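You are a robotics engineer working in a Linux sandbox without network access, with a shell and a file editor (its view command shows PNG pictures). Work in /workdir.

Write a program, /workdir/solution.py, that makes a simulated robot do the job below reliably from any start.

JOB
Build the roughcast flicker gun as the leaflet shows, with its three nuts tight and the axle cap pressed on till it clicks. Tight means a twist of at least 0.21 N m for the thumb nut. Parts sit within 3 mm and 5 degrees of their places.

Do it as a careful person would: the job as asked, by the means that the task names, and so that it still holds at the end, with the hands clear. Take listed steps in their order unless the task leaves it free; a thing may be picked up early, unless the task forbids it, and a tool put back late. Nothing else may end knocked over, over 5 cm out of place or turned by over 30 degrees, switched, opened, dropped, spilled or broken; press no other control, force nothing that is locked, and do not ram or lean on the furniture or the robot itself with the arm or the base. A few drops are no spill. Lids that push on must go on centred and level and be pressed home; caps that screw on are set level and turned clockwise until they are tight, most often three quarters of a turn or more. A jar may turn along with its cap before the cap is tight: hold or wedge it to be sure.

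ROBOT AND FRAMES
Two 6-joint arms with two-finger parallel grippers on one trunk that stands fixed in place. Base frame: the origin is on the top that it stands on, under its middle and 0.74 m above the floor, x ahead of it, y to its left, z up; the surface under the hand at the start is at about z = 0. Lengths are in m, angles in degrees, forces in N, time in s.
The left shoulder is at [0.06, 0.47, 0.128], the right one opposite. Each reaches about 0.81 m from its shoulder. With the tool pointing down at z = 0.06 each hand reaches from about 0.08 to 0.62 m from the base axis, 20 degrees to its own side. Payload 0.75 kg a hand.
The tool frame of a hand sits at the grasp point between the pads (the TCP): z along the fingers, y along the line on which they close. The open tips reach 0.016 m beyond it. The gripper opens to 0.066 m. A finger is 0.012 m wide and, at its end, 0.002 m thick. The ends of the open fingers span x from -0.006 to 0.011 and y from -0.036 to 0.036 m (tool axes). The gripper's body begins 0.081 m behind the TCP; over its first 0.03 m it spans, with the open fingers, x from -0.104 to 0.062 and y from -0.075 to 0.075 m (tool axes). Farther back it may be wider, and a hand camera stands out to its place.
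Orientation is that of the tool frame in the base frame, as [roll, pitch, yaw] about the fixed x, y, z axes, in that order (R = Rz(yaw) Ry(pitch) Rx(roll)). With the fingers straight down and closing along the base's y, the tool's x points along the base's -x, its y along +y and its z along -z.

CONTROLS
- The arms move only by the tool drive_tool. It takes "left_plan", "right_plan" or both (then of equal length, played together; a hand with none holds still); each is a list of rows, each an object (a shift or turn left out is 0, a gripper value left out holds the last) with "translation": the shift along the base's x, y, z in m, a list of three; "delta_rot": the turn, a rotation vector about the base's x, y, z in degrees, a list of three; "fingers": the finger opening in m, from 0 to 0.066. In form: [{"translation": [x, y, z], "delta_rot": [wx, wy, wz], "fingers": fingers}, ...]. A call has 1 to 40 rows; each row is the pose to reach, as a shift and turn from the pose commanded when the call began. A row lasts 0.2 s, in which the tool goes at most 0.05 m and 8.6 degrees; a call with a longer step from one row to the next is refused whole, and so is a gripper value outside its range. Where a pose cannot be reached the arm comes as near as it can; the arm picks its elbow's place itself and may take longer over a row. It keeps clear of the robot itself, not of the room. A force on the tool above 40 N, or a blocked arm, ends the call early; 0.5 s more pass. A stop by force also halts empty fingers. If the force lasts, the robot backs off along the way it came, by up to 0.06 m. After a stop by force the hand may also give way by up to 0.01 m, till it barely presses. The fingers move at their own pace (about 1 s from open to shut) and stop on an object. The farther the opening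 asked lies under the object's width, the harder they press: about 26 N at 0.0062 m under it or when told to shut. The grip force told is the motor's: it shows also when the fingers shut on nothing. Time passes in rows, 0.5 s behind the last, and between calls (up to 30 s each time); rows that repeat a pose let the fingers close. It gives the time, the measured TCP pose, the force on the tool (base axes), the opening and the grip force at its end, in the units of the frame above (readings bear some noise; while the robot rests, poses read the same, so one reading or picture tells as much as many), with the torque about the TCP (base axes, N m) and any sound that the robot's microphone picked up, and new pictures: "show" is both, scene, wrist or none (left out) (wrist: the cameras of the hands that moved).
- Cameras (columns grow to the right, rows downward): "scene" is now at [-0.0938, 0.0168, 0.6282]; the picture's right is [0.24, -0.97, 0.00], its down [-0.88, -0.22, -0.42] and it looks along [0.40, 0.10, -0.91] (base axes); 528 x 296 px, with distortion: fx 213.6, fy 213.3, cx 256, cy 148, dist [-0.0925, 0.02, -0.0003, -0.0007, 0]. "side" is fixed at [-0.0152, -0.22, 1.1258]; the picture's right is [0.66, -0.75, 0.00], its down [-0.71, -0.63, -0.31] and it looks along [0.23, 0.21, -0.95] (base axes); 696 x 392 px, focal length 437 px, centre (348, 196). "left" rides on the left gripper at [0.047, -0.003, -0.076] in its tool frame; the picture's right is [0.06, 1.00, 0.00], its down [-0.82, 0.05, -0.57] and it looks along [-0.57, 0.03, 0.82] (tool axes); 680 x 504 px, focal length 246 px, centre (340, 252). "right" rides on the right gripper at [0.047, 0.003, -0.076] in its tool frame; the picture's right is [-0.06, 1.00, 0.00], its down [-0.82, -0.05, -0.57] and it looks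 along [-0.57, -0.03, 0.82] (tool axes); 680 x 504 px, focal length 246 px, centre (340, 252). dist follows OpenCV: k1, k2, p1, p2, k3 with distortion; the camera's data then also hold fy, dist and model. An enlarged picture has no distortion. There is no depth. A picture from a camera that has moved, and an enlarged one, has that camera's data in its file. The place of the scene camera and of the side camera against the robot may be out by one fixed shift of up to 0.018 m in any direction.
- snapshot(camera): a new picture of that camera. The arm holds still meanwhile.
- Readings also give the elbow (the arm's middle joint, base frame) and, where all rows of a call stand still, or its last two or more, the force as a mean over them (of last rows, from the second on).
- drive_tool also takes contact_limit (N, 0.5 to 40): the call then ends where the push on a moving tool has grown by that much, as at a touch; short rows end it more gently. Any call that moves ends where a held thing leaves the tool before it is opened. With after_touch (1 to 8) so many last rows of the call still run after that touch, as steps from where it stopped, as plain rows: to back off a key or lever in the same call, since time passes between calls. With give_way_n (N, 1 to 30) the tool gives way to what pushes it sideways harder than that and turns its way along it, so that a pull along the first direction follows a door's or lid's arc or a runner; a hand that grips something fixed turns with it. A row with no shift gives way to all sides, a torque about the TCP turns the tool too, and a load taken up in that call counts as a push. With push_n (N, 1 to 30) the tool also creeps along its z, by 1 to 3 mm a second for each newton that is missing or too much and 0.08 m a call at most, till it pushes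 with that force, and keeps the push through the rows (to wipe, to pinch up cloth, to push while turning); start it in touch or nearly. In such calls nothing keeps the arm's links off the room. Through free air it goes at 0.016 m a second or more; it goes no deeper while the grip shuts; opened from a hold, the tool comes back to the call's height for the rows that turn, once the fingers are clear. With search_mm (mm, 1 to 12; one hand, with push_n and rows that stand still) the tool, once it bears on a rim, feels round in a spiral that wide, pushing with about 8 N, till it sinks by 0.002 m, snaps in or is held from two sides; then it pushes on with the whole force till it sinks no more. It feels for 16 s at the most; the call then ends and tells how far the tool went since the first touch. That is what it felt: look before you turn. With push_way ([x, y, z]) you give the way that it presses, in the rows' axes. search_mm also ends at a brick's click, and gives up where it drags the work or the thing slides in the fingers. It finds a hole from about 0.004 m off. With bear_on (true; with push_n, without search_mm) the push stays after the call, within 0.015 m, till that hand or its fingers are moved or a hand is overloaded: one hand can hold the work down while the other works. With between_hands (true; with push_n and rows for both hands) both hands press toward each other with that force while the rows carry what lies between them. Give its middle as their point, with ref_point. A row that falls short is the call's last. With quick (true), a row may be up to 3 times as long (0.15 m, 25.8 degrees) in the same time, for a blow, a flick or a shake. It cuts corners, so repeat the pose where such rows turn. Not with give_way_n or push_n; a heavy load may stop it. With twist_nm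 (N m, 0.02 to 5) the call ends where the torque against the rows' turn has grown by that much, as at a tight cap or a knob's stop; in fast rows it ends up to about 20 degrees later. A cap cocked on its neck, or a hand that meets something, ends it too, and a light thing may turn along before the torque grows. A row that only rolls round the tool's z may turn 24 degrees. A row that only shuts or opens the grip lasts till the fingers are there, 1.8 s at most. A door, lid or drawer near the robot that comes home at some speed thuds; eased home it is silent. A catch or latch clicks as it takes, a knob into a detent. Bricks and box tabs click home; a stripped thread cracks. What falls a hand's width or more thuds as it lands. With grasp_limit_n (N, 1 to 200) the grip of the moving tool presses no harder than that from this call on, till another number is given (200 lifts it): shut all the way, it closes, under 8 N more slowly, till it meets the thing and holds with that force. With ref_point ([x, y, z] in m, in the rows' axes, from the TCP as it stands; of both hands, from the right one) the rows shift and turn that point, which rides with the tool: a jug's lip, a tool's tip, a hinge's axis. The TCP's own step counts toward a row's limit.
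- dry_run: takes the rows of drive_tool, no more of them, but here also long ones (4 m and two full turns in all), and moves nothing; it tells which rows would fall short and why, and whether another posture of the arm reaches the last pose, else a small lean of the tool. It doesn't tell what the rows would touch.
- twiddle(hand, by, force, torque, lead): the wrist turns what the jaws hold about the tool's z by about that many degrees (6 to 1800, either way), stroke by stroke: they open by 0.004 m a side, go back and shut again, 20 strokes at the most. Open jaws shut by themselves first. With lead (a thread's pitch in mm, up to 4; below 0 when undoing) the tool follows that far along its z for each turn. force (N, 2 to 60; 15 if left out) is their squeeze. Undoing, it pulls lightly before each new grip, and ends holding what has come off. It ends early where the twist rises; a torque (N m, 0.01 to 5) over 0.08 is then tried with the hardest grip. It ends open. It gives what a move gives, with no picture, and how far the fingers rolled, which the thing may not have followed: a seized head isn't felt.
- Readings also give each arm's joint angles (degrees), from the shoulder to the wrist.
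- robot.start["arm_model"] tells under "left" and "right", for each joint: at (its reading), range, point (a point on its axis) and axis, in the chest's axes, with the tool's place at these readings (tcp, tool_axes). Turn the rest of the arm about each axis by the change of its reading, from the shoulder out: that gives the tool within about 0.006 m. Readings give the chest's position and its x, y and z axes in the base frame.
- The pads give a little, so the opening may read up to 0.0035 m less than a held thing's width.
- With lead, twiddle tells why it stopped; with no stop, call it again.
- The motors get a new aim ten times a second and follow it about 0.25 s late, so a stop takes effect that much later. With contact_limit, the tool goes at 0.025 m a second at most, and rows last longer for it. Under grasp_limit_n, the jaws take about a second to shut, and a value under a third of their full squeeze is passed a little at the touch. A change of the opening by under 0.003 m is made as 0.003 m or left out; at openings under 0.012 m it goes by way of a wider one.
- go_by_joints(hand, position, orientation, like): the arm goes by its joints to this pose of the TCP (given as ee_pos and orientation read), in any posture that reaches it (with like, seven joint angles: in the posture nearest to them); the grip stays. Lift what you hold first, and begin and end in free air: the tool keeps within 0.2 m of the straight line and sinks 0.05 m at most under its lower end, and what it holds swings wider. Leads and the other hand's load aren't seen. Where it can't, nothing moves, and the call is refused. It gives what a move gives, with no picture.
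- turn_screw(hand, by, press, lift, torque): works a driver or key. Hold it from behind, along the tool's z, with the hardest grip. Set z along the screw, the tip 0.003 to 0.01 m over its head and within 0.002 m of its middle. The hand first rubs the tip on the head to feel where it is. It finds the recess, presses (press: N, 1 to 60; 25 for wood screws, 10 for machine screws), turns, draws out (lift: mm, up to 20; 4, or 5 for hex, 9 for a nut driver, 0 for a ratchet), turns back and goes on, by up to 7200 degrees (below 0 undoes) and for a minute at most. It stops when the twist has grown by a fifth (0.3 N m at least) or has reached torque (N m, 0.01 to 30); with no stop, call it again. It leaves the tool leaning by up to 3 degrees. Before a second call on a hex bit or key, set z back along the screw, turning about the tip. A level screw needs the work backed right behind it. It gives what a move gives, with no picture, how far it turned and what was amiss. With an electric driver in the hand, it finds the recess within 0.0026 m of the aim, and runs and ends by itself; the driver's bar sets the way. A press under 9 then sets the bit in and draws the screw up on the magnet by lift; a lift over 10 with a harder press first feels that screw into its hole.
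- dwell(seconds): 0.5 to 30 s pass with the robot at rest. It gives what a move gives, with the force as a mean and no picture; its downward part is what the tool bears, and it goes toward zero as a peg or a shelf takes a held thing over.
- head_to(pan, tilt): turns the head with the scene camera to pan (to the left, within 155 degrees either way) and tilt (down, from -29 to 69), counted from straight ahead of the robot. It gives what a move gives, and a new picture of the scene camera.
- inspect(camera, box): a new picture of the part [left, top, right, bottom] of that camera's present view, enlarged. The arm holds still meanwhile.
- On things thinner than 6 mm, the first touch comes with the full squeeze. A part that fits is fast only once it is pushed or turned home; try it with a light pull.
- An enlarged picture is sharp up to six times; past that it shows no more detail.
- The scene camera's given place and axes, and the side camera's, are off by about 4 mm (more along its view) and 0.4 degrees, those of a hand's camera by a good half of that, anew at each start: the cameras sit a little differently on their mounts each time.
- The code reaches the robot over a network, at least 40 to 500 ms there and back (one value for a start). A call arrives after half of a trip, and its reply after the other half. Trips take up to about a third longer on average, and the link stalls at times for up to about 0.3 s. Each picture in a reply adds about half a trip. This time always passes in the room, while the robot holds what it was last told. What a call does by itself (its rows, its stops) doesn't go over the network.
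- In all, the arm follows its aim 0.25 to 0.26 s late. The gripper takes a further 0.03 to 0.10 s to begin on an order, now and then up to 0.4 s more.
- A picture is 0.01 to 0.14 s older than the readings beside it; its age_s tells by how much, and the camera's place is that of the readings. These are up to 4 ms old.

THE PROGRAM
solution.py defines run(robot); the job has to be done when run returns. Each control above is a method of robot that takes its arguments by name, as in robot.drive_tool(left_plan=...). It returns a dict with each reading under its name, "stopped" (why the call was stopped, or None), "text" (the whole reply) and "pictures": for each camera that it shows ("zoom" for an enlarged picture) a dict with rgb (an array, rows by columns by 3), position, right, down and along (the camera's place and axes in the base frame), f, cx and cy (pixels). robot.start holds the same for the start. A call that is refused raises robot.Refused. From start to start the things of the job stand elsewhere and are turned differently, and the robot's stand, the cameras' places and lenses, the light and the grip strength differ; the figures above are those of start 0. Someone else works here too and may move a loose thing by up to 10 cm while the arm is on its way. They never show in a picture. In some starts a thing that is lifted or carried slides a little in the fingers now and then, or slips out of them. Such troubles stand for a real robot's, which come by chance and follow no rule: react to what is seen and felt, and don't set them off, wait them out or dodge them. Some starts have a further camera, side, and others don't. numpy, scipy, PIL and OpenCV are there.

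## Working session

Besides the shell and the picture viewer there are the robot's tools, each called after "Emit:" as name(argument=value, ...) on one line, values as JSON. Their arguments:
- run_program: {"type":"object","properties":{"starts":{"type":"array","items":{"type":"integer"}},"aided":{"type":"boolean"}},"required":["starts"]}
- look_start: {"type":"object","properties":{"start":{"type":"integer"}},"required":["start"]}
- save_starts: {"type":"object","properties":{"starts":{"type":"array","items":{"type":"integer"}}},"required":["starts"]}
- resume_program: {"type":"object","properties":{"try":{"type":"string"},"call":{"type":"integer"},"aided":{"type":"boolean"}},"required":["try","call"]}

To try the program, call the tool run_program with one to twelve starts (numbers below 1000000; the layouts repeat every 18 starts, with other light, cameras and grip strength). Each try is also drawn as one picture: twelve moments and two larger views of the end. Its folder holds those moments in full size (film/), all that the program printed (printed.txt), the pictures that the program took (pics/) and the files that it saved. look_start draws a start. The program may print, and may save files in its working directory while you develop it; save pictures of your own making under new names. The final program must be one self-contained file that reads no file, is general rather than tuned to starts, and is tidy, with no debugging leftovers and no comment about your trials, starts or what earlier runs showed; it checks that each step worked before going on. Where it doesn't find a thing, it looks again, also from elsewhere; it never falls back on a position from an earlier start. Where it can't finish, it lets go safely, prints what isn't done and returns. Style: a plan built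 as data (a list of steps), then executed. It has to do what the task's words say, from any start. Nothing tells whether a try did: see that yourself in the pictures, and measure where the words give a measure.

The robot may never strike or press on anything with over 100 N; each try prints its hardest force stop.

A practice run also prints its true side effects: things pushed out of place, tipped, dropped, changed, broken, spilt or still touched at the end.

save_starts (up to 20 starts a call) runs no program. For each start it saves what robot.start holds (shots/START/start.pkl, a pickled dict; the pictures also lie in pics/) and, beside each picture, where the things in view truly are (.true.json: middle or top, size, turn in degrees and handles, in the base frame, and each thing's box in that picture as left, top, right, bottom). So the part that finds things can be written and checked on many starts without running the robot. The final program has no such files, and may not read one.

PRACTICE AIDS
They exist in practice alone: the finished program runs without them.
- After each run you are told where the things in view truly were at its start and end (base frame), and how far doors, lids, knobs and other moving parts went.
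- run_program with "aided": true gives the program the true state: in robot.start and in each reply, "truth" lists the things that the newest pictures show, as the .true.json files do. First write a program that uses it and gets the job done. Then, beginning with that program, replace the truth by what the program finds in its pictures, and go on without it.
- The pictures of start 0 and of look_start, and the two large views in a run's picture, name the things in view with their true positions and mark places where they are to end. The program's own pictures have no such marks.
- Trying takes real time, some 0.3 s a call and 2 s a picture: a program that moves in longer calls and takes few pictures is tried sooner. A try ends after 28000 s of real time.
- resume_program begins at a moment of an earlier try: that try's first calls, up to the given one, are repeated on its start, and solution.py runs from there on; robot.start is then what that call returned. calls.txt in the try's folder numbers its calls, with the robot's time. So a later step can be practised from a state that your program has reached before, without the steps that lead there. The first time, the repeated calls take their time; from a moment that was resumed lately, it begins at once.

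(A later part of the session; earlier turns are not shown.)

```bash
cd /workdir; cat src/e_rig.py src/f_survey.py src/g_space.py
```

```text
# ---------------------------------------------------------------- the robot as a whole

HEAD_DOUBT = np.array([10, 10, 10, 0.4, 0.4, 0.4])
CALIBRATION = [(360, 380, 240, -20, 20), (300, 200, 235, 0, 0), (200, 150, 235, -50, 0), (330, 90, 240, 90, 0),
               (310, 100, 240, 155, 0), (330, 50, 240, 150, -30), (240, 30, 300, -20, 25), (230, 60, 235, 25, 15),
               (300, 110, 240, -100, 0), (240, 240, 230, -160, 0)]


class Rig:
    """Both arms and the head camera, all calibrated against the grain of the table top."""

    def __init__(self, robot):
        self.robot, self.heard = robot, ''
        self.arms = {side: Arm(self, side) for side in SHOULDER}
        self.lens, self.head_flaw = None, np.eye(4)

    def call(self, name, **arguments):
        try:
            reply = getattr(self.robot, name)(**arguments)
        except self.robot.Refused as refusal:
            raise Trouble('%s was refused: %s' % (name, refusal))
        if 'left_ee_pos' in reply:
            for arm in self.arms.values():
                arm.read(reply)
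        if not reply.get('stopped'):
            reply['stopped'] = 'out of reach' if 'hand out of reach' in reply['text'] else None
        self.heard += str(reply.get('heard') or '')
        return reply

    def prepare(self):
        """Lifts both hands out of the head's sight, calibrates, and gives the view of the whole table."""
        for side, arm in self.arms.items():
            arm.regain()
            arm.move(arm.leant(shift(z=max(300 - arm.tool[2, 3], 0)) @ arm.tool))
            arm.play([self.rest(side)])
        self.lens = self.call('head_to', pan=5, tilt=62)['pictures']['scene']
        return self.calibrate(self.overview())

    def enlarge(self, camera, view, points, zoom=None, bulge=0.0):
        uv = view.project(np.asarray(points, float)) - (view.cx, view.cy)
        uv = uv * (1 + bulge * np.minimum((uv ** 2).sum(1, keepdims=True) / view.f ** 2, 1.5)) + (view.cx, view.cy)
        low, high = np.clip(uv.min(0), 0, view.size), np.clip(uv.max(0), 0, view.size)
        size = view.size / (zoom or np.clip((view.size / (high - low + 1)).min(), 1.05, 6))
        corner = np.clip((low + high - size) / 2, 0, view.size - size)
        return self.call('inspect', camera=camera, box=np.r_[corner, corner + size].tolist())['pictures']['zoom']

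    def head_view(self, picture):
        return as_view(picture, self.head_flaw @ camera_pose(picture))

    def head_look(self, points, zoom=None):
        return self.head_view(self.enlarge('scene', self.head_view(self.lens), points, zoom, 0.85 * self.lens['dist'][0]))

    def overview(self):
        """The whole table as the head sees it."""
        return from_above(list(self.tiles(table_points(40).reshape(-1, 3))))

    def tiles(self, points, zoom=3.6):
        lens = self.head_view(self.lens)
        uv = lens.project(points) - (lens.cx, lens.cy)
        uv = uv * (1 + 0.85 * self.lens['dist'][0] * np.minimum((uv ** 2).sum(1, keepdims=True) / lens.f ** 2, 1.5))
        uv, size = np.clip(uv + (lens.cx, lens.cy), 0, lens.size), lens.size / zoom

        def spread(values, width):
            count = int(np.ceil(max(np.ptp(values) - width, 0) / (0.9 * width))) + 1
            return np.linspace(values.min(), max(values.max() - width, values.min()), count)

        for top in spread(uv[:, 1], size[1]):
            for left in spread(uv[abs(uv[:, 1] - top - size[1] / 2) <= size[1] / 2 + 1, 0], size[0]):
                corner = np.minimum((left, top), lens.size - size)
                reply = self.call('inspect', camera='scene', box=np.r_[corner, corner + size].tolist())
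                yield self.head_view(reply['pictures']['zoom'])

    def calibrate(self, overview):
        """Fits the flaws of both arms and of the head so that all cameras see the table's grain in one place."""
        sightings, x = [], np.zeros(6 + 2 * len(Flaws.DOUBT))
        eye = shift(*overview.pose[:3, 3])

        def unpack(x):
            values = Flaws.USUAL + Flaws.DOUBT * x[6:].reshape(2, -1)
            return eye @ twist(x[:6] * HEAD_DOUBT) @ inv(eye), {s: Flaws(s, v) for s, v in zip(SHOULDER, values)}

        def misses(x):
            head, flaws = unpack(x)
            return np.array([(meet(flaws[side].camera(q), own) - meet(head @ overview.pose, other))[:, :2]
                             for side, q, own, other in sightings])

        for side, arm in self.arms.items():
            for place in CALIBRATION:
                arm.play([self.posture(side, *place)], rest=1)
                rays = match_table(arm.look(), overview)
                if rays:
                    some = np.linspace(0, len(rays[0]) - 1, 40).astype(int)
                    sightings.append((side, arm.q, rays[0][some], rays[1][some]))
            arm.play([self.rest(side)])
        while min(sum(s[0] == side for s in sightings) for side in SHOULDER) >= 5:
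            x = least_squares(lambda x: np.r_[misses(x).ravel(), x], x, method='lm').x
            errors = norm(misses(x), axis=2).mean(1)
            if errors.max() < 1.2:
                self.head_flaw, flaws = unpack(x)
                for side, arm in self.arms.items():
                    arm.flaws = flaws[side]
                return overview.moved(self.head_flaw)
            sightings.pop(errors.argmax())
        raise Trouble('the cameras could not be matched to each other')

    def posture(self, side, x, y, z, swing=0.0, tilt=0.0):
        """Joint angles for a place given as for the left arm; swing turns the tool from the arm's own heading."""
        s = 1 if side == 'left' else -1
        heading = np.degrees(np.arctan2(s * y - SHOULDER[side][1], x - SHOULDER[side][0]))
        return self.arms[side].flaws.solve(shift(x, s * y, z) @ pointing(heading + s * swing, tilt))

    def rest(self, side):
        return self.posture(side, 270, 370, 310)
# ---------------------------------------------------------------- finding the parts

Look = namedtuple('Look', 'count tint slack step yaws lying', defaults=[None])
ANY_WAY = np.arange(0, 360, 7.5)
LOOKS = {
    'leaflet': Look(1, (-0.15, 0.2), 0.1, 5, range(-20, 21, 4)),
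    'frame': Look(1, (-0.6, 0.62), 0.2, 5, ANY_WAY),
    'plate': Look(1, (-0.74, 0.7), 0.2, 5, ANY_WAY),
    'hood': Look(1, (-0.12, 0.16), 0.08, 5, ANY_WAY),
    'rack': Look(1, (0.0, -0.05), 0.1, 3, range(-110, -69, 4)),
    'crank': Look(1, (0.9, 0.1), 0.35, 3, ANY_WAY),
    'wheel': Look(4, (-0.19, 0.26), 0.1, 2, (0, 22.5, 45, 67.5)),
    'spacer': Look(3, (-0.17, 0.18), 0.1, 2, (0,)),
    'shaft': Look(1, (-0.03, 0.05), 0.15, 2, (0, 30, 60), shift(-78, 0, 13) @ turn('y', 92.3)),
    'handle': Look(1, (0.08, -0.28), 0.13, 2, (0,), shift(-56, 0, 15.6) @ turn('y', 90)),
    'bar': Look(1, (0.16, -0.72), 0.25, 2, (0,), shift(-55, 0, 6.8) @ turn('y', 90)),
    'nut': Look(3, (-0.1, -0.35), 0.5, 2, (0,)),
    'cap': Look(1, (-0.2, 0.25), 0.13, 2, (0,)),
}
YAW_DOUBT = {'wheel': 10, 'shaft': 12, 'nut': 8, 'spacer': 0.01, 'handle': 0.01, 'bar': 0.01, 'cap': 0.01}


class Thing:
    """Something on the table. It is loose, held, fitted (a part of the gun) or fixed."""

    def __init__(self, kind, pose):
        self.kind, self.shape, self.pose = kind, SHAPES[kind], pose
        self.state = 'loose' if kind in GRIPS else 'fitted' if kind == 'frame' else 'fixed'

    @property
    def body(self):
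        return self.shape, self.pose

    @property
    def points(self):
        return apply(self.pose, self.shape.skin)


def tints(view):
    """The colour of each pixel of a view from above, set against the colour of the table's wood."""
    if 'tints' not in view.cache:
        soft = np.log(cv2.GaussianBlur(view.rgb.astype(np.float32), (0, 0), 1) + 4)
        hue, ground = soft[..., ::2] - soft[..., 1:2], table_points(1)[:soft.shape[0], :soft.shape[1]]
        wood = (abs(ground[..., 0] - 330) < 280) & (abs(ground[..., 1]) < 480) & (soft[..., 1] > np.log(35)) & (hue[..., 0] > hue[..., 1])
        view.cache['tints'] = hue - np.median(hue[wood], 0)
    return view.cache['tints']


def bare(view, bodies):
    """Which pixels none of the bodies covers."""
    mask = view.rgb.any(2).astype(np.uint8)
    for shape, pose in bodies:
        corners = apply(pose, shape.quads)
        for quad in view.project(corners[corners[..., 2].max(1) < view.pose[2, 3] - 20]):
            cv2.fillConvexPoly(mask, np.round(quad).astype(np.int32), 0)
    return cv2.erode(mask, np.ones((3, 3))).astype(np.float32)


def find_walls(view):
    """The walls behind the table and to its left, which stand just beyond where the wood ends."""
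    grey, walls = np.diff(tints(view))[..., 0], []
    for profile, high, low in ((np.median(np.c_[grey[:, 280:580], grey[:, 1120:1400]], 1), TABLE[0][1], 560),
                               (np.median(grey[200:650], 0), TABLE[1][1], 480)):
        steps = np.convolve(profile[:high - low], np.repeat((-0.1, 0.1), 10), 'valid')
        walls.append(high - steps.argmax() + 10 if steps.max() > 0.1 else high)
    return walls


def floor(things, places):
    """The height of what a part stands on at these places: the rack's board, the table, or -1 at the board's edge."""
    for rack in (t for t in things if t.kind == 'rack'):
        outside = (abs(apply(inv(rack.pose), places)) - rack.shape.high)[:, :2].max(1)
        return np.select([outside < 2, outside < 10], [14, -1], 0)
    return np.zeros(len(places))


def scan(view, kind, rests, step, things, covers):
    """Rates all places on the table for a part in each of its resting poses, and gives the best poses in turn."""
    shape, look, mask = SHAPES[kind], LOOKS[kind], bare(view, [c for c in covers if c[0] is not SHAPES['rack']])
    field, base = view.directions(step)
    field = field * cv2.resize(mask, field.shape[1::-1], interpolation=cv2.INTER_AREA)[..., None]
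    colour = np.exp(-0.5 * ((tints(view) - np.float32(look.tint)) ** 2).sum(2) / look.slack ** 2) * mask
    grid = np.array(list(itertools.product(np.arange(-20, 20) * step, repeat=2)), np.float32)
    rated, tried = [], []

    def slid(points, grid):
        uv = view.project(points)
        slopes = np.stack([view.project(points + d) - uv for d in np.eye(3)[:2]]).reshape(2, -1)
        return uv.astype(np.float32) + (grid @ slopes.astype(np.float32)).reshape(len(grid), -1, 2)

    for centre in table_points(40 * step).reshape(-1, 3):
        heights = floor(things, level(grid, 0) + centre)
        for z, rest in itertools.product(np.unique(heights[heights >= 0]), rests):
            T = shift(*centre[:2], z) @ rest
            if sample(colour, slid(apply(T, shape.dots), grid[::7])).mean(1).max() < 0.15:
                continue
            points, ways = shape.contour(apply(inv(T), view.pose[:3, 3]), shape.radius / 9)
            edges = sample(field, (slid(apply(T, points), grid) + 0.5) / base - 0.5).reshape(len(grid), -1)
            score = edges @ doubled(view.normals(T, points, ways)[1]).ravel() / len(points) * np.sqrt(step)
            score = ((score + 0.3 * sample(colour, slid(apply(T, shape.dots), grid)).mean(1)) * (heights == z)).reshape(40, 40)
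            peaks = np.flatnonzero((score == cv2.dilate(score, np.ones((13, 13)))) & (score > 0.4))
            rated += [(score.flat[k], shift(*grid[k]) @ T) for k in peaks]
    for _, T in sorted(rated, key=lambda r: -r[0]):
        if all(norm(apply(T, shape.middle) - other) > 4 * step for other in tried):
            tried.append(apply(T, shape.middle))
            yield T


def survey(view, things, covers):
    """Brings the list of things up to date with a view from above. The covers are the robot's own parts."""
    def bodies(*ignored):
        return covers + [t.body for t in things if t not in ignored]

    for thing in [t for t in things if t.state == 'loose']:
        found = fit(thing.shape, thing.pose, (1.5, 1.5, 1, 0.3, 0.3, 2), [view], bodies(thing))
        if found.seen > 0.45 and not found.likely:
            things.remove(thing)
    ways = [(kind, [turn('z', yaw) for yaw in look.yaws], look.step, (look.step, look.step, 0.2, 0.1, 0.1))
            for kind, look in LOOKS.items()]
    ways += [(kind, [turn('z', yaw) @ look.lying for yaw in ANY_WAY], 4, (6, 5, 6, 4, 6))
             for kind, look in LOOKS.items() if look.lying is not None]
    for kind, rests, step, doubt in ways:
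        missing = LOOKS[kind].count - sum(t.kind == kind for t in things)
        guesses = itertools.islice(scan(view, kind, rests, step, things, bodies()), missing + 4) if missing else ()
        finds = [fit(SHAPES[kind], T, (*doubt, YAW_DOUBT.get(kind, 3)), [view], bodies()) for T in guesses]
        for found in sorted(finds, key=lambda f: -f.merit):
            apart = all(norm((found.pose - t.pose)[:3, 3]) > 20 for t in things if t.kind == kind)
            borne = tilt_of(found.pose) > 45 or abs(floor(things, found.pose[None, :3, 3])[0] - found.pose[2, 3]) < 0.9
            if missing and apart and borne and found.sure and found.seen > 0.33:
                things.append(Thing(kind, found.pose))
                missing -= 1
# ---------------------------------------------------------------- free space

PAD = np.array([2.5, 0, 11])
STAND_RADIUS = 110.0


def hand_points(width):
    jaws = [finger.skin[::2] + (0, side * width / 2, 0) for finger, side in zip(FINGERS, (1, -1))]
    return np.concatenate(jaws + [PALM.skin, THROAT.skin])


class Space:
    """What an arm has to keep clear of: things, walls and its own stand."""

    def __init__(self, arm, things, walls):
        self.arm, self.walls = arm, np.array(walls)
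        self.tree = cKDTree(np.concatenate([t.points for t in things]), balanced_tree=False, compact_nodes=False)

    def gap(self, q, points, enough=20.0):
        """The least distance from the arm, with these points riding on its tool, to anything but the table."""
        if not ((q > JOINT_LOW) & (q < JOINT_HIGH)).all():
            return -np.inf
        elbow, wrist, _ = links(self.arm.side, q)
        limb, points = np.linspace(elbow, wrist, 10), apply(self.arm.flaws.tool(q), points)
        corner = SHOULDER[self.arm.side][:2] + polar(300 * np.sin(np.radians(q[1])), q[0])
        stand = norm(points[points[:, 2] < 190, :2] - SHOULDER[self.arm.side][:2], axis=1).min(initial=np.inf) - STAND_RADIUS
        rough = min(stand, (self.walls - points[:, :2].max(0)).min(), (self.walls - np.r_[limb[:, :2], [corner]].max(0)).min() - 40,
                    self.tree.query(limb, distance_upper_bound=enough + 45)[0].min() - 45, points[:, 2].min() + enough - 1)
        return min(rough, self.tree.query(points, distance_upper_bound=enough)[0].min(), enough)

    def route(self, start, goal, points, margin=12.0):
        """Postures that lead to the goal with the margin to spare."""
        side, flaws, rng = self.arm.side, self.arm.flaws, np.random.default_rng(0)
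        ends = [(q, min(self.gap(q, points), apply(flaws.tool(q), points)[:, 2].min(), margin) - 1) for q in (start, goal)]

        def leg(a, b, step):
            count = int(span(a, b) / step) + 1
            return sweep(side, a, b, np.arange(1, count + 1) / count)

        def free(a, b):
            way = leg(a, b, 14)
            if not abs(np.diff([a, *way, b], axis=0)).max() < 15:
                return False
            for q in rng.permutation(way):
                near = min([margin] + [gap + 0.1 * span(q, end) for end, gap in ends])
                if self.gap(q, points, margin) < near or apply(flaws.tool(q), points)[:, 2].min() < near:
                    return False
            return True

        def through(*vias):
            return np.concatenate([leg(a, b, 38) for a, b in itertools.pairwise((start, *vias, goal))])

        if free(start, goal):
            return through()
        vias, out, back = [], [], []
        for share, spread in itertools.product(np.r_[np.zeros(12), np.ones(12), rng.random(26)], (0.3, 0.5, 0.8, 1.1, 1.4, 1.8)):
            tool = flaws.tool(sweep(side, start, goal, [share])[0])
            tool[:3, 3] += rng.normal((0, 0, 90), 55) * spread
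            q = flaws.solve(self.arm.leant(tool))
            if tool[2, 3] > 60 and self.gap(q, points, margin + 5) >= margin + 5:
                vias.append((q, min(tool[2, 3], 300)))
        for q, z in sorted(vias, key=lambda via: span(start, via[0], goal)):
            leaves, arrives = free(start, q), free(q, goal)
            if leaves and arrives:
                return through(q)
            out, back = out + [(q, z)] * leaves, back + [(q, z)] * arrives
        pairs = [(span(start, a, b, goal) - 4 * min(za, zb), a, b) for (a, za), (b, zb) in itertools.product(out, back)]
        for _, a, b in sorted(pairs, key=lambda pair: pair[0])[:400]:
            if free(a, b):
                return through(a, b)
        raise Trouble('no free way for the %s arm' % side)
```

```bash
cd /workdir; cat src/h_grips.py src/i_worker.py
```

```text
# ---------------------------------------------------------------- ways to hold the parts

Grip = namedtuple('Grip', 'width spots tilts best_tilt symmetry play')
Hold = namedtuple('Hold', 'cost arm thing pose grip backing spin drop')
ROUND = range(0, 360, 15)
LEANS = (-20, -10, 0, 10, 20, 30, 40, 45)


def around(heights, headings=ROUND):
    """Spots for the fingertips on a part's axis: x, y, z and the heading of the tool."""
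    return [(0, 0, z, heading) for z in heights for heading in headings]


GRIPS = {
    'shaft': Grip(13.6, around((95, 115, 135), range(0, 360, 90)), (10, 20, 30, 40), 25, 90, 0.2),
    'wheel': Grip(32, around((10.5,)), LEANS, 5, 90, 2),
    'spacer': Grip(30, around((3,)), LEANS, 5, 15, 0.01),
    'handle': Grip(29, around((85, 65)), (-30, 0, 10, 20, 30, 45, 60), 20, 15, 0.01),
    'bar': Grip(13.6, around((99, 85)), LEANS[2:], 15, 15, 0.01),
    'hood': Grip(1.8, [(*polar(66.1, a), 93, a + s) for a in range(165, 271, 15) for s in (90, 270)], LEANS, 0, 360, 2),
    'plate': Grip(36, around((9,)), LEANS, 5, 360, 2),
    'nut': Grip(27, around((3,), range(15, 360, 30)), LEANS, 0, 30, 3),
    'crank': Grip(30, around((8,)), LEANS, 5, 360, 2),
    'cap': Grip(20, around((4,)), LEANS, 0, 15, 0.01),
}


def grip_pose(spot, tilt):
    """The tool in a part's frame, with the lowest corner of its fingers at the spot's height."""
    t = np.radians(tilt)
    return shift(*spot[:3]) @ shift(z=5 * np.cos(t) + 5 * abs(np.sin(t))) @ pointing(spot[3], tilt) @ shift(*-PAD)


def raised(T, heights):
    return np.array([shift(z=h) @ T for h in heights])


def strain(arm, poses):
    """How awkward these tool poses are for an arm; infinite where it cannot take them."""
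    q = arm.flaws.solve(np.asarray(poses))
    if not ((q > JOINT_LOW + 3) & (q < JOINT_HIGH - 2)).all() or q[:, 2].min() < 24 or np.ptp(q, axis=0).max() > 60:
        return np.inf
    over = np.maximum([(45 - q[:, 2]) / 12, (35 - q[:, 4]) / 15, (abs(q[:, 5]) - 120) / 50, (-50 - q[:, 1]) / 30], 0)
    return ((over ** 2).sum(0) + (q[:, 3] / 45) ** 2 + abs(q[:, 5]) / 400).max()


Step = namedtuple('Step', 'name action kind at seat guide top mouths wiggle', defaults=[None] * 6 + [4])
HOVER, LIFT = 24.0, 50.0


class Bench:
    """What is known of the table, and plans for taking the parts and placing them."""

    def __init__(self, arms, things, walls):
        self.arms, self.things, self.walls = arms, things, walls
        self.rng = np.random.default_rng(0)

    def all(self, state, kind=None):
        return [t for t in self.things if t.state == state and kind in (None, t.kind)]

    @property
    def frame(self):
        return self.all('fitted', 'frame')[0]

    def space(self, arm, *ignored):
        return Space(arm, [t for t in self.things if t not in ignored and t.state != 'held'], self.walls)

    def seat(self, step, spin=0.0):
        """Where a part is to end. What goes on the shaft follows the shaft."""
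        frame = self.frame.pose
        if step.guide != 'shaft':
            return upright(*apply(frame, (*step.at, 0))[:2], step.seat, yaw_of(frame) + spin)
        top = self.all('fitted', 'shaft')[0].pose @ shift(z=SHAFT_TOP - BASE_TOP)
        return upright(*top[:2, 3], step.seat, yaw_of(frame) + wrap(yaw_of(top) - yaw_of(frame), 90) + spin)

    def shift_gun(self, old, new):
        """Slides the frame and all that is on it over the table, as some pose on it is seen to have changed."""
        spin = yaw_of(new @ inv(old))
        change = upright(*(new - turn('z', spin) @ old)[:2, 3], 0, spin)
        for thing in self.all('fitted'):
            thing.pose = change @ thing.pose

    def choose(self, thing, seat, top, whim=0.0):
        """The best hold to take a thing, carry it over the height `top` and lower it toward a seat, or None.

        Whim adds chance to the choice, so that a hold that has failed need not come again.
        """
        spec, rise = GRIPS[thing.kind], top + HOVER - seat[2, 3]
        drops = np.r_[np.arange(0, rise - HOVER, 6), rise - 10, rise + 10]
        open_hand, tight_hand = hand_points(min(spec.width + 26, OPEN)), hand_points(spec.width + 4)
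        spaces = {arm: (self.space(arm, thing), self.space(arm)) for arm in self.arms}
        poses = [thing.pose]
        if thing.kind in ('handle', 'bar', 'spacer') and tilt_of(thing.pose) > 45:
            poses.append(thing.pose @ shift(z=thing.shape.high[2]) @ turn('y', 180))

        @functools.cache
        def take_strain(arm, end, spot, tilt):
            return strain(arm, raised(poses[end] @ grip_pose(spot, tilt), (0, LIFT)))

        @functools.cache
        def put_strain(arm, spot, tilt):
            return strain(arm, raised(seat @ grip_pose(spot, tilt), (max(rise - 100, 0), rise + 10)))

        @functools.cache
        def take_room(arm, end, spot, tilt):
            tool, (others, everything) = poses[end] @ grip_pose(spot, tilt), spaces[arm]
            for reach in (45, 65, 85, 110) if apply(tool, open_hand)[:, 2].min() > 0.5 else ():
                back = unit((0, 0, 1) - tool[:3, 2]) * reach
                if everything.gap(arm.flaws.solve(shift(*back) @ tool), open_hand) > 9:
                    way = [shift(*back * k / 3) @ tool for k in range(3)] + [shift(z=LIFT) @ tool]
                    gap = min(others.gap(q, open_hand) for q in arm.flaws.solve(np.array(way)))
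                    return (((20 - gap) / 9) ** 2 if gap > 3 else np.inf), shift(*back)
            return np.inf, None

        @functools.cache
        def put_room(arm, spot, tilt):
            reached = np.inf
            for drop, q in zip(drops[::-1], arm.flaws.solve(raised(seat @ grip_pose(spot, tilt), drops[::-1]))):
                if spaces[arm][0].gap(q, tight_hand, 6) < 2.8:
                    break
                reached = drop
            return (reached / 25 if reached <= max(min(rise - HOVER - 20, 75), 0) else np.inf), reached

        options, best = [], None
        for arm, end, spot, tilt in itertools.product(spaces, range(len(poses)), spec.spots, spec.tilts):
            first = take_strain(arm, end, spot, tilt) + ((tilt - spec.best_tilt) / 18) ** 2 + whim * self.rng.random()
            for spin in range(0, 360, spec.symmetry) if first < np.inf else ():
                turned = (*spot[:3], (spot[3] + spin) % 360)
                options.append((first + put_strain(arm, turned, tilt), arm, end, spot, turned, tilt))
        for cost, arm, end, spot, turned, tilt in sorted(options, key=lambda o: o[0]):
            least = best.cost if best else np.inf
            if cost >= least:
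                break
            if cost + put_room(arm, turned, tilt)[0] < least:
                (a, backing), (b, drop) = take_room(arm, end, spot, tilt), put_room(arm, turned, tilt)
                if cost + a + b < least:
                    best = Hold(cost + a + b, arm, thing, poses[end], grip_pose(spot, tilt), backing, turned[3] - spot[3], drop)
        return best

    def spare_places(self, thing):
        """Free upright poses on the table for a thing, those within easy reach first."""
        spec, points = GRIPS[thing.kind], thing.shape.skin[::3]
        others = cKDTree(np.concatenate([t.points for t in self.things if t is not thing])[:, :2])
        yaws = yaw_of(self.frame.pose) + np.arange(0, spec.symmetry, 45 if spec.symmetry == 360 else 90)
        options = []
        for x, y, yaw in itertools.product(range(120, 521, 40), range(-280, 281, 40), yaws):
            pose = upright(x, y, 0, yaw)
            room = others.query(apply(pose, points)[:, :2], distance_upper_bound=70)[0].min()
            if room > 25:
                options.append((np.hypot(x - 220, y / 1.5) - 3 * min(room, 70), pose))
        return [pose for _, pose in sorted(options, key=lambda o: o[0])]

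    def place_for(self, arm, thing, place, load):
        """A spare place on which an arm can stand the thing that it holds."""
        space = self.space(arm)
        for spare, spin in itertools.product(self.spare_places(thing), range(0, 360, GRIPS[thing.kind].symmetry)):
            tools = raised(spare @ turn('z', spin) @ inv(place), (2, 40))
            if strain(arm, tools) < 2 and all(space.gap(q, load) > 12 for q in arm.flaws.solve(tools)):
                return spare @ turn('z', spin)
        raise Trouble('there is no room to put the %s down' % thing.kind)

    def detour(self, thing, step, later, limit, whim):
        """A hold and a spare place that bring a thing to where the bench `later` has a hold for its step.

        None if there are none, or if the two holds together would be worse than the limit.
        """
        best, least, found = None, limit, 0
        for place in self.spare_places(thing)[:60]:
            double = Thing(thing.kind, place)
            then = Bench(self.arms, [t for t in later.things if t is not thing] + [double], self.walls)
            second = then.choose(double, then.seat(step), step.top)
            first = second and second.cost < least and self.choose(thing, place, 10, whim)
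            if first:
                found += 1
                if first.cost + second.cost < least:
                    best, least = (first, place @ turn('z', first.spin)), first.cost + second.cost
            if found == 4:
                break
        return best

    def ahead(self, steps):
        """The bench as it will be after these steps."""
        later = Bench(self.arms, [t for t in self.things if t.state != 'loose' or all(s.kind != t.kind for s in steps)], self.walls)
        for step in steps:
            later.things.append(Thing(step.kind, later.seat(step)))
            later.things[-1].state = 'fitted'
        return later
# ---------------------------------------------------------------- looking, taking and letting go

GATE = np.array([0.9, 1.0, 0.8, 0.9, -0.9, 1.2])
FULL_GRIP, LIGHT_GRIP = 200, 14
STANDS = [(STAND, shift(*at[:2])) for at in SHOULDER.values()]


def apart(kind, a, b):
    """How far two poses of a part differ: the shift, and the turn as far as it shows."""
    middle = SHAPES[kind].middle
    spin = wrap(yaw_of(inv(a) @ b), GRIPS[kind].symmetry) if GRIPS[kind].symmetry > 30 else 0
    return norm(apply(a, middle) - apply(b, middle)), max(abs(spin), tilt_of(inv(a) @ b))


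class Worker:
    """Finds parts, takes them and puts them down. `held` tells for an arm what it holds, and where in its tool frame."""

    def __init__(self, robot):
        self.rig = Rig(robot)
        self.arms, self.held = list(self.rig.arms.values()), {}
        self.bench = Bench(self.arms, [Thing('post', np.eye(4))], [high for _, high in TABLE])

    def part(self, arm):
        return arm.tool @ self.held[arm][1]

    def carry(self, arm, pose):
        """The tool's pose that brings what it holds to a pose."""
        return pose @ inv(self.held[arm][1])

    def load(self, arm):
        """The points that ride on an arm's tool."""
        if arm not in self.held:
            return hand_points(arm.width)
        thing, place = self.held[arm]
        return np.r_[hand_points(arm.width), apply(place, thing.shape.skin[::3])]

    def covers(self, arm, *ignored):
        for holder, (thing, _) in self.held.items():
            thing.pose = self.part(holder)
        return arm.jaws() + [t.body for t in self.bench.things if t not in ignored and t.kind not in ('post', 'leaflet')]

    def travel(self, arm, goal):
        """Goes round everything to a pose or a posture."""
        goal = arm.flaws.solve(goal) if goal.ndim == 2 else goal
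        arm.regain()
        arm.play(self.bench.space(arm).route(arm.goal, goal, self.load(arm)), 45, rest=1)

    def park(self, *arms):
        for arm in arms:
            if abs(arm.goal - self.rig.rest(arm.side)).max() > 1:
                self.travel(arm, self.rig.rest(arm.side))

    def rise(self, arm):
        """Draws the hand and its load up, clear of the gun if they are near it."""
        tool, points = arm.tool, apply(arm.tool, self.load(arm))
        near = points[norm(points[:, :2] - self.bench.frame.pose[:2, 3], axis=1) < 130]
        height = max(AXLE_TOP + 12 - near[:, 2].min(initial=np.inf), 120 - tool[2, 3], 15)
        goal = shift(z=height) @ tool
        if arm not in self.held:
            goal = arm.leant(shift(*-tool[:3, 2] * 10) @ shift(z=-10) @ goal)
        arm.move(goal, 15, free=False, rest=1)

    def look_around(self):
        self.park(*self.arms)
        self.locate_gun(self.arms[0])
        survey(self.rig.overview(), self.bench.things, STANDS)

    def search(self, kind):
        """Looks for a part from the hands, first at the places that the head cannot see."""
        bodies = STANDS + [t.body for t in self.bench.things]
        spots = table_points(20).reshape(-1, 3) + (0, 0, 5)
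        reach = np.min([norm(spots[:, :2] - at[:2], axis=1) for at in SHOULDER.values()], 0)
        spots = spots[(reach > STAND_RADIUS) & (reach < 680) & (norm(spots, axis=1) > 70)]
        worth = 1.03 - np.mean([self.rig.head_view(self.rig.lens).clear(spots + d, bodies) for d in circle(10, 0, n=4)], 0)
        worth *= np.where((abs(spots[:, :2] - (350, 0)) < (290, 470)).all(1), 1, 0.05)
        places = []
        for arm, x, y, swing in itertools.product(self.arms, range(100, 600, 80), range(-80, 681, 80), (-50, 0, 50)):
            q = self.rig.posture(arm.side, x, y, 215, swing, 10 if x < 400 else 25)
            if q[2] > 30 and self.bench.space(arm).gap(q, hand_points(OPEN)) >= 20:
                view = arm.glance(q)
                seen = view.clear(spots, bodies + arm.jaws(arm.flaws.tool(q), OPEN), 20)
                places.append((arm, q, seen & (unit(view.pose[:3, 3] - spots)[:, 2] > 0.72)))
        for _ in range(10):
            if self.bench.all('loose', kind):
                return
            arm, q, seen = max(places, key=lambda place: worth @ place[2])
            worth[seen] *= 0.02
            self.park(*(other for other in self.arms if other is not arm))
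            arm.grip(OPEN)
            self.travel(arm, q)
            survey(arm.overview(), self.bench.things, STANDS + arm.jaws())
            TRACE('search', kind, arm.side, arm.tool)
        raise Trouble('no %s is to be seen' % kind)

    def sight(self, arm, thing, doubt, spot=None, wide=None):
        """Fits a thing in a wide picture of the hand's camera and in one enlarged on it, or on a spot of it."""
        views, covers, doubt = [wide or arm.look()], self.covers(arm, thing), np.array(doubt)

        def seek():
            near, far = (fit(thing.shape, thing.pose, doubt * k, views, covers, spot) for k in (1, 3))
            return far if far.merit > near.merit + 0.05 else near

        rough = seek()
        points = thing.shape.hull if spot is None else np.r_[circle(14, -10), circle(14, 8)] + spot
        points = apply(rough.pose if rough.likely else thing.pose, points)
        if views[0].shows(points).mean() > 0.3:
            views.append(arm.look(points))
        if thing.kind == 'hood':
            views.append(self.rig.head_look(points))
        found = best_of(seek(), fit(thing.shape, rough.pose, np.minimum(doubt, 6 * rough.spread + 0.3), views, covers, spot))
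        TRACE('sight', thing, found, views, covers)
        return found

    def locate_gun(self, arm):
        """Lets the head see whether the gun has slid, and seeks it on the whole table if it is gone."""
        gun = self.bench.all('fitted')
        mark, covers = (self.bench.all('fitted', 'plate') + [self.bench.frame])[0], self.covers(arm, *gun)

        def near(pose, *doubts):
            for d in doubts:
                riders = [(t.shape, pose @ inv(mark.pose) @ t.pose) for t in gun if t is not mark]
                found = fit(mark.shape, pose, (d, d, 0.3, 0.05, 0.05, d / 1.5), [view], covers + riders)
                pose = found.pose
            return found

        view = self.rig.head_look(apply(mark.pose, mark.shape.hull))
        found = best_of(near(mark.pose, 2), near(mark.pose, 8, 2))
        TRACE('sight', mark, found, [view], self.covers(arm, mark))
        if not found.likely:
            view, rests = self.rig.overview(), [upright(0, 0, mark.pose[2, 3], yaw) for yaw in ANY_WAY]
            finds = [near(T, 5, 2) for T in itertools.islice(scan(view, mark.kind, rests, 5, [], covers), 3)]
            found = best_of(found, *(f for f in finds if f.sure and f.seen > 0.4))
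            TRACE('gun sought', found.pose, found.merit, found.seen)
        if found.likely:
            self.bench.shift_gun(mark.pose, found.pose)

    def take(self, hold):
        arm, thing, spec = hold.arm, hold.thing, GRIPS[hold.thing.kind]
        self.park(*(other for other in self.arms if other is not arm))
        thing.pose = hold.pose
        arm.grip(min(spec.width + 26, OPEN))
        self.travel(arm, hold.backing @ thing.pose @ hold.grip)
        standing = 4, 4, 0.8, 0.4, 0.4, YAW_DOUBT.get(thing.kind, 3)
        found = self.sight(arm, thing, standing if tilt_of(thing.pose) < 45 else (3, 3, 3, 2, 2, 0.01))
        if not found.likely:
            self.bench.things.remove(thing)
            raise Trouble('the %s is not where it was' % thing.kind)
        spin = yaw_of(inv(hold.pose) @ found.pose)
        thing.pose = found.pose @ turn('z', wrap(spin, spec.symmetry) - spin)
        if max(apart(thing.kind, hold.pose, found.pose)) > 9:
            raise Trouble('the %s has moved' % thing.kind)
        tool = thing.pose @ hold.grip
        arm.move(shift(*hold.backing[:3, 3] * 0.4) @ tool, 12)
        arm.move(tool, 8, free=False, rest=1)
        miss = untwist(inv(tool) @ arm.tool)[:3]
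        if abs(miss[0]) > 2.5 or abs(miss[2]) > 2.5:
            arm.move(tool @ shift(*-np.clip(miss, -6, 6)), 8, free=False, rest=1)
        TRACE('at grip', miss, untwist(inv(tool) @ arm.tool))
        if norm((arm.tool - tool)[:3, 3]) > 6.5:
            raise Trouble('the hand does not get to the %s' % thing.kind)
        arm.grip(0, grasp_limit_n=FULL_GRIP)
        TRACE('shut', arm.width, untwist(inv(tool) @ arm.tool))
        if not -4.5 < arm.width - spec.width < 4.5:
            arm.grip(min(max(arm.width, spec.width) + 20, OPEN))
            raise Trouble('the fingers did not close on the %s' % thing.kind)
        thing.state, self.held[arm] = 'held', (thing, inv(arm.tool) @ thing.pose)
        arm.move(shift(z=LIFT) @ tool, 12, rest=1)
        self.inspect_held(arm)

    def inspect_held(self, arm, wide=None):
        thing, place = self.held[arm]
        if arm.width < GRIPS[thing.kind].width - 6:
            raise Lost('the %s is not in the hand' % thing.kind)
        found = self.sight(arm, thing, (1.5, 1.5, 1.5, 2, 2, GRIPS[thing.kind].play), wide=wide)
        if not found.likely:
            raise Trouble('the %s is not seen in the hand' % thing.kind)
        self.held[arm] = thing, inv(arm.tool) @ found.pose
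        TRACE('in hand', arm.width, untwist(inv(place) @ self.held[arm][1]))

    def release(self, arm, pose, state):
        thing = self.held.pop(arm)[0]
        thing.pose, thing.state = pose, state
        arm.grip(GRIPS[thing.kind].width + 12)

    def put_down(self, arm, place):
        """Stands the held part on the table."""
        thing = self.held[arm][0]
        self.travel(arm, self.carry(arm, shift(z=30) @ place))
        with contextlib.suppress(Trouble):
            self.inspect_held(arm)
        arm.move(self.carry(arm, shift(z=10) @ place), 8, free=False)
        arm.move(self.carry(arm, shift(z=-3) @ place), 4, free=False, rest=1)
        self.release(arm, place, 'loose')
        self.rise(arm)
        found = self.sight(arm, thing, (2, 2, 1, 0.5, 0.5, GRIPS[thing.kind].play))
        if found.likely:
            thing.pose = found.pose

    def free_hands(self):
        """Brings both arms to rest with nothing in them."""
        for arm in self.arms:
            if abs(arm.goal - self.rig.rest(arm.side)).max() > 1:
                self.rise(arm)
            if arm in self.held:
                self.put_down(arm, self.bench.place_for(arm, *self.held[arm], self.load(arm)))
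        self.park(*self.arms)
```

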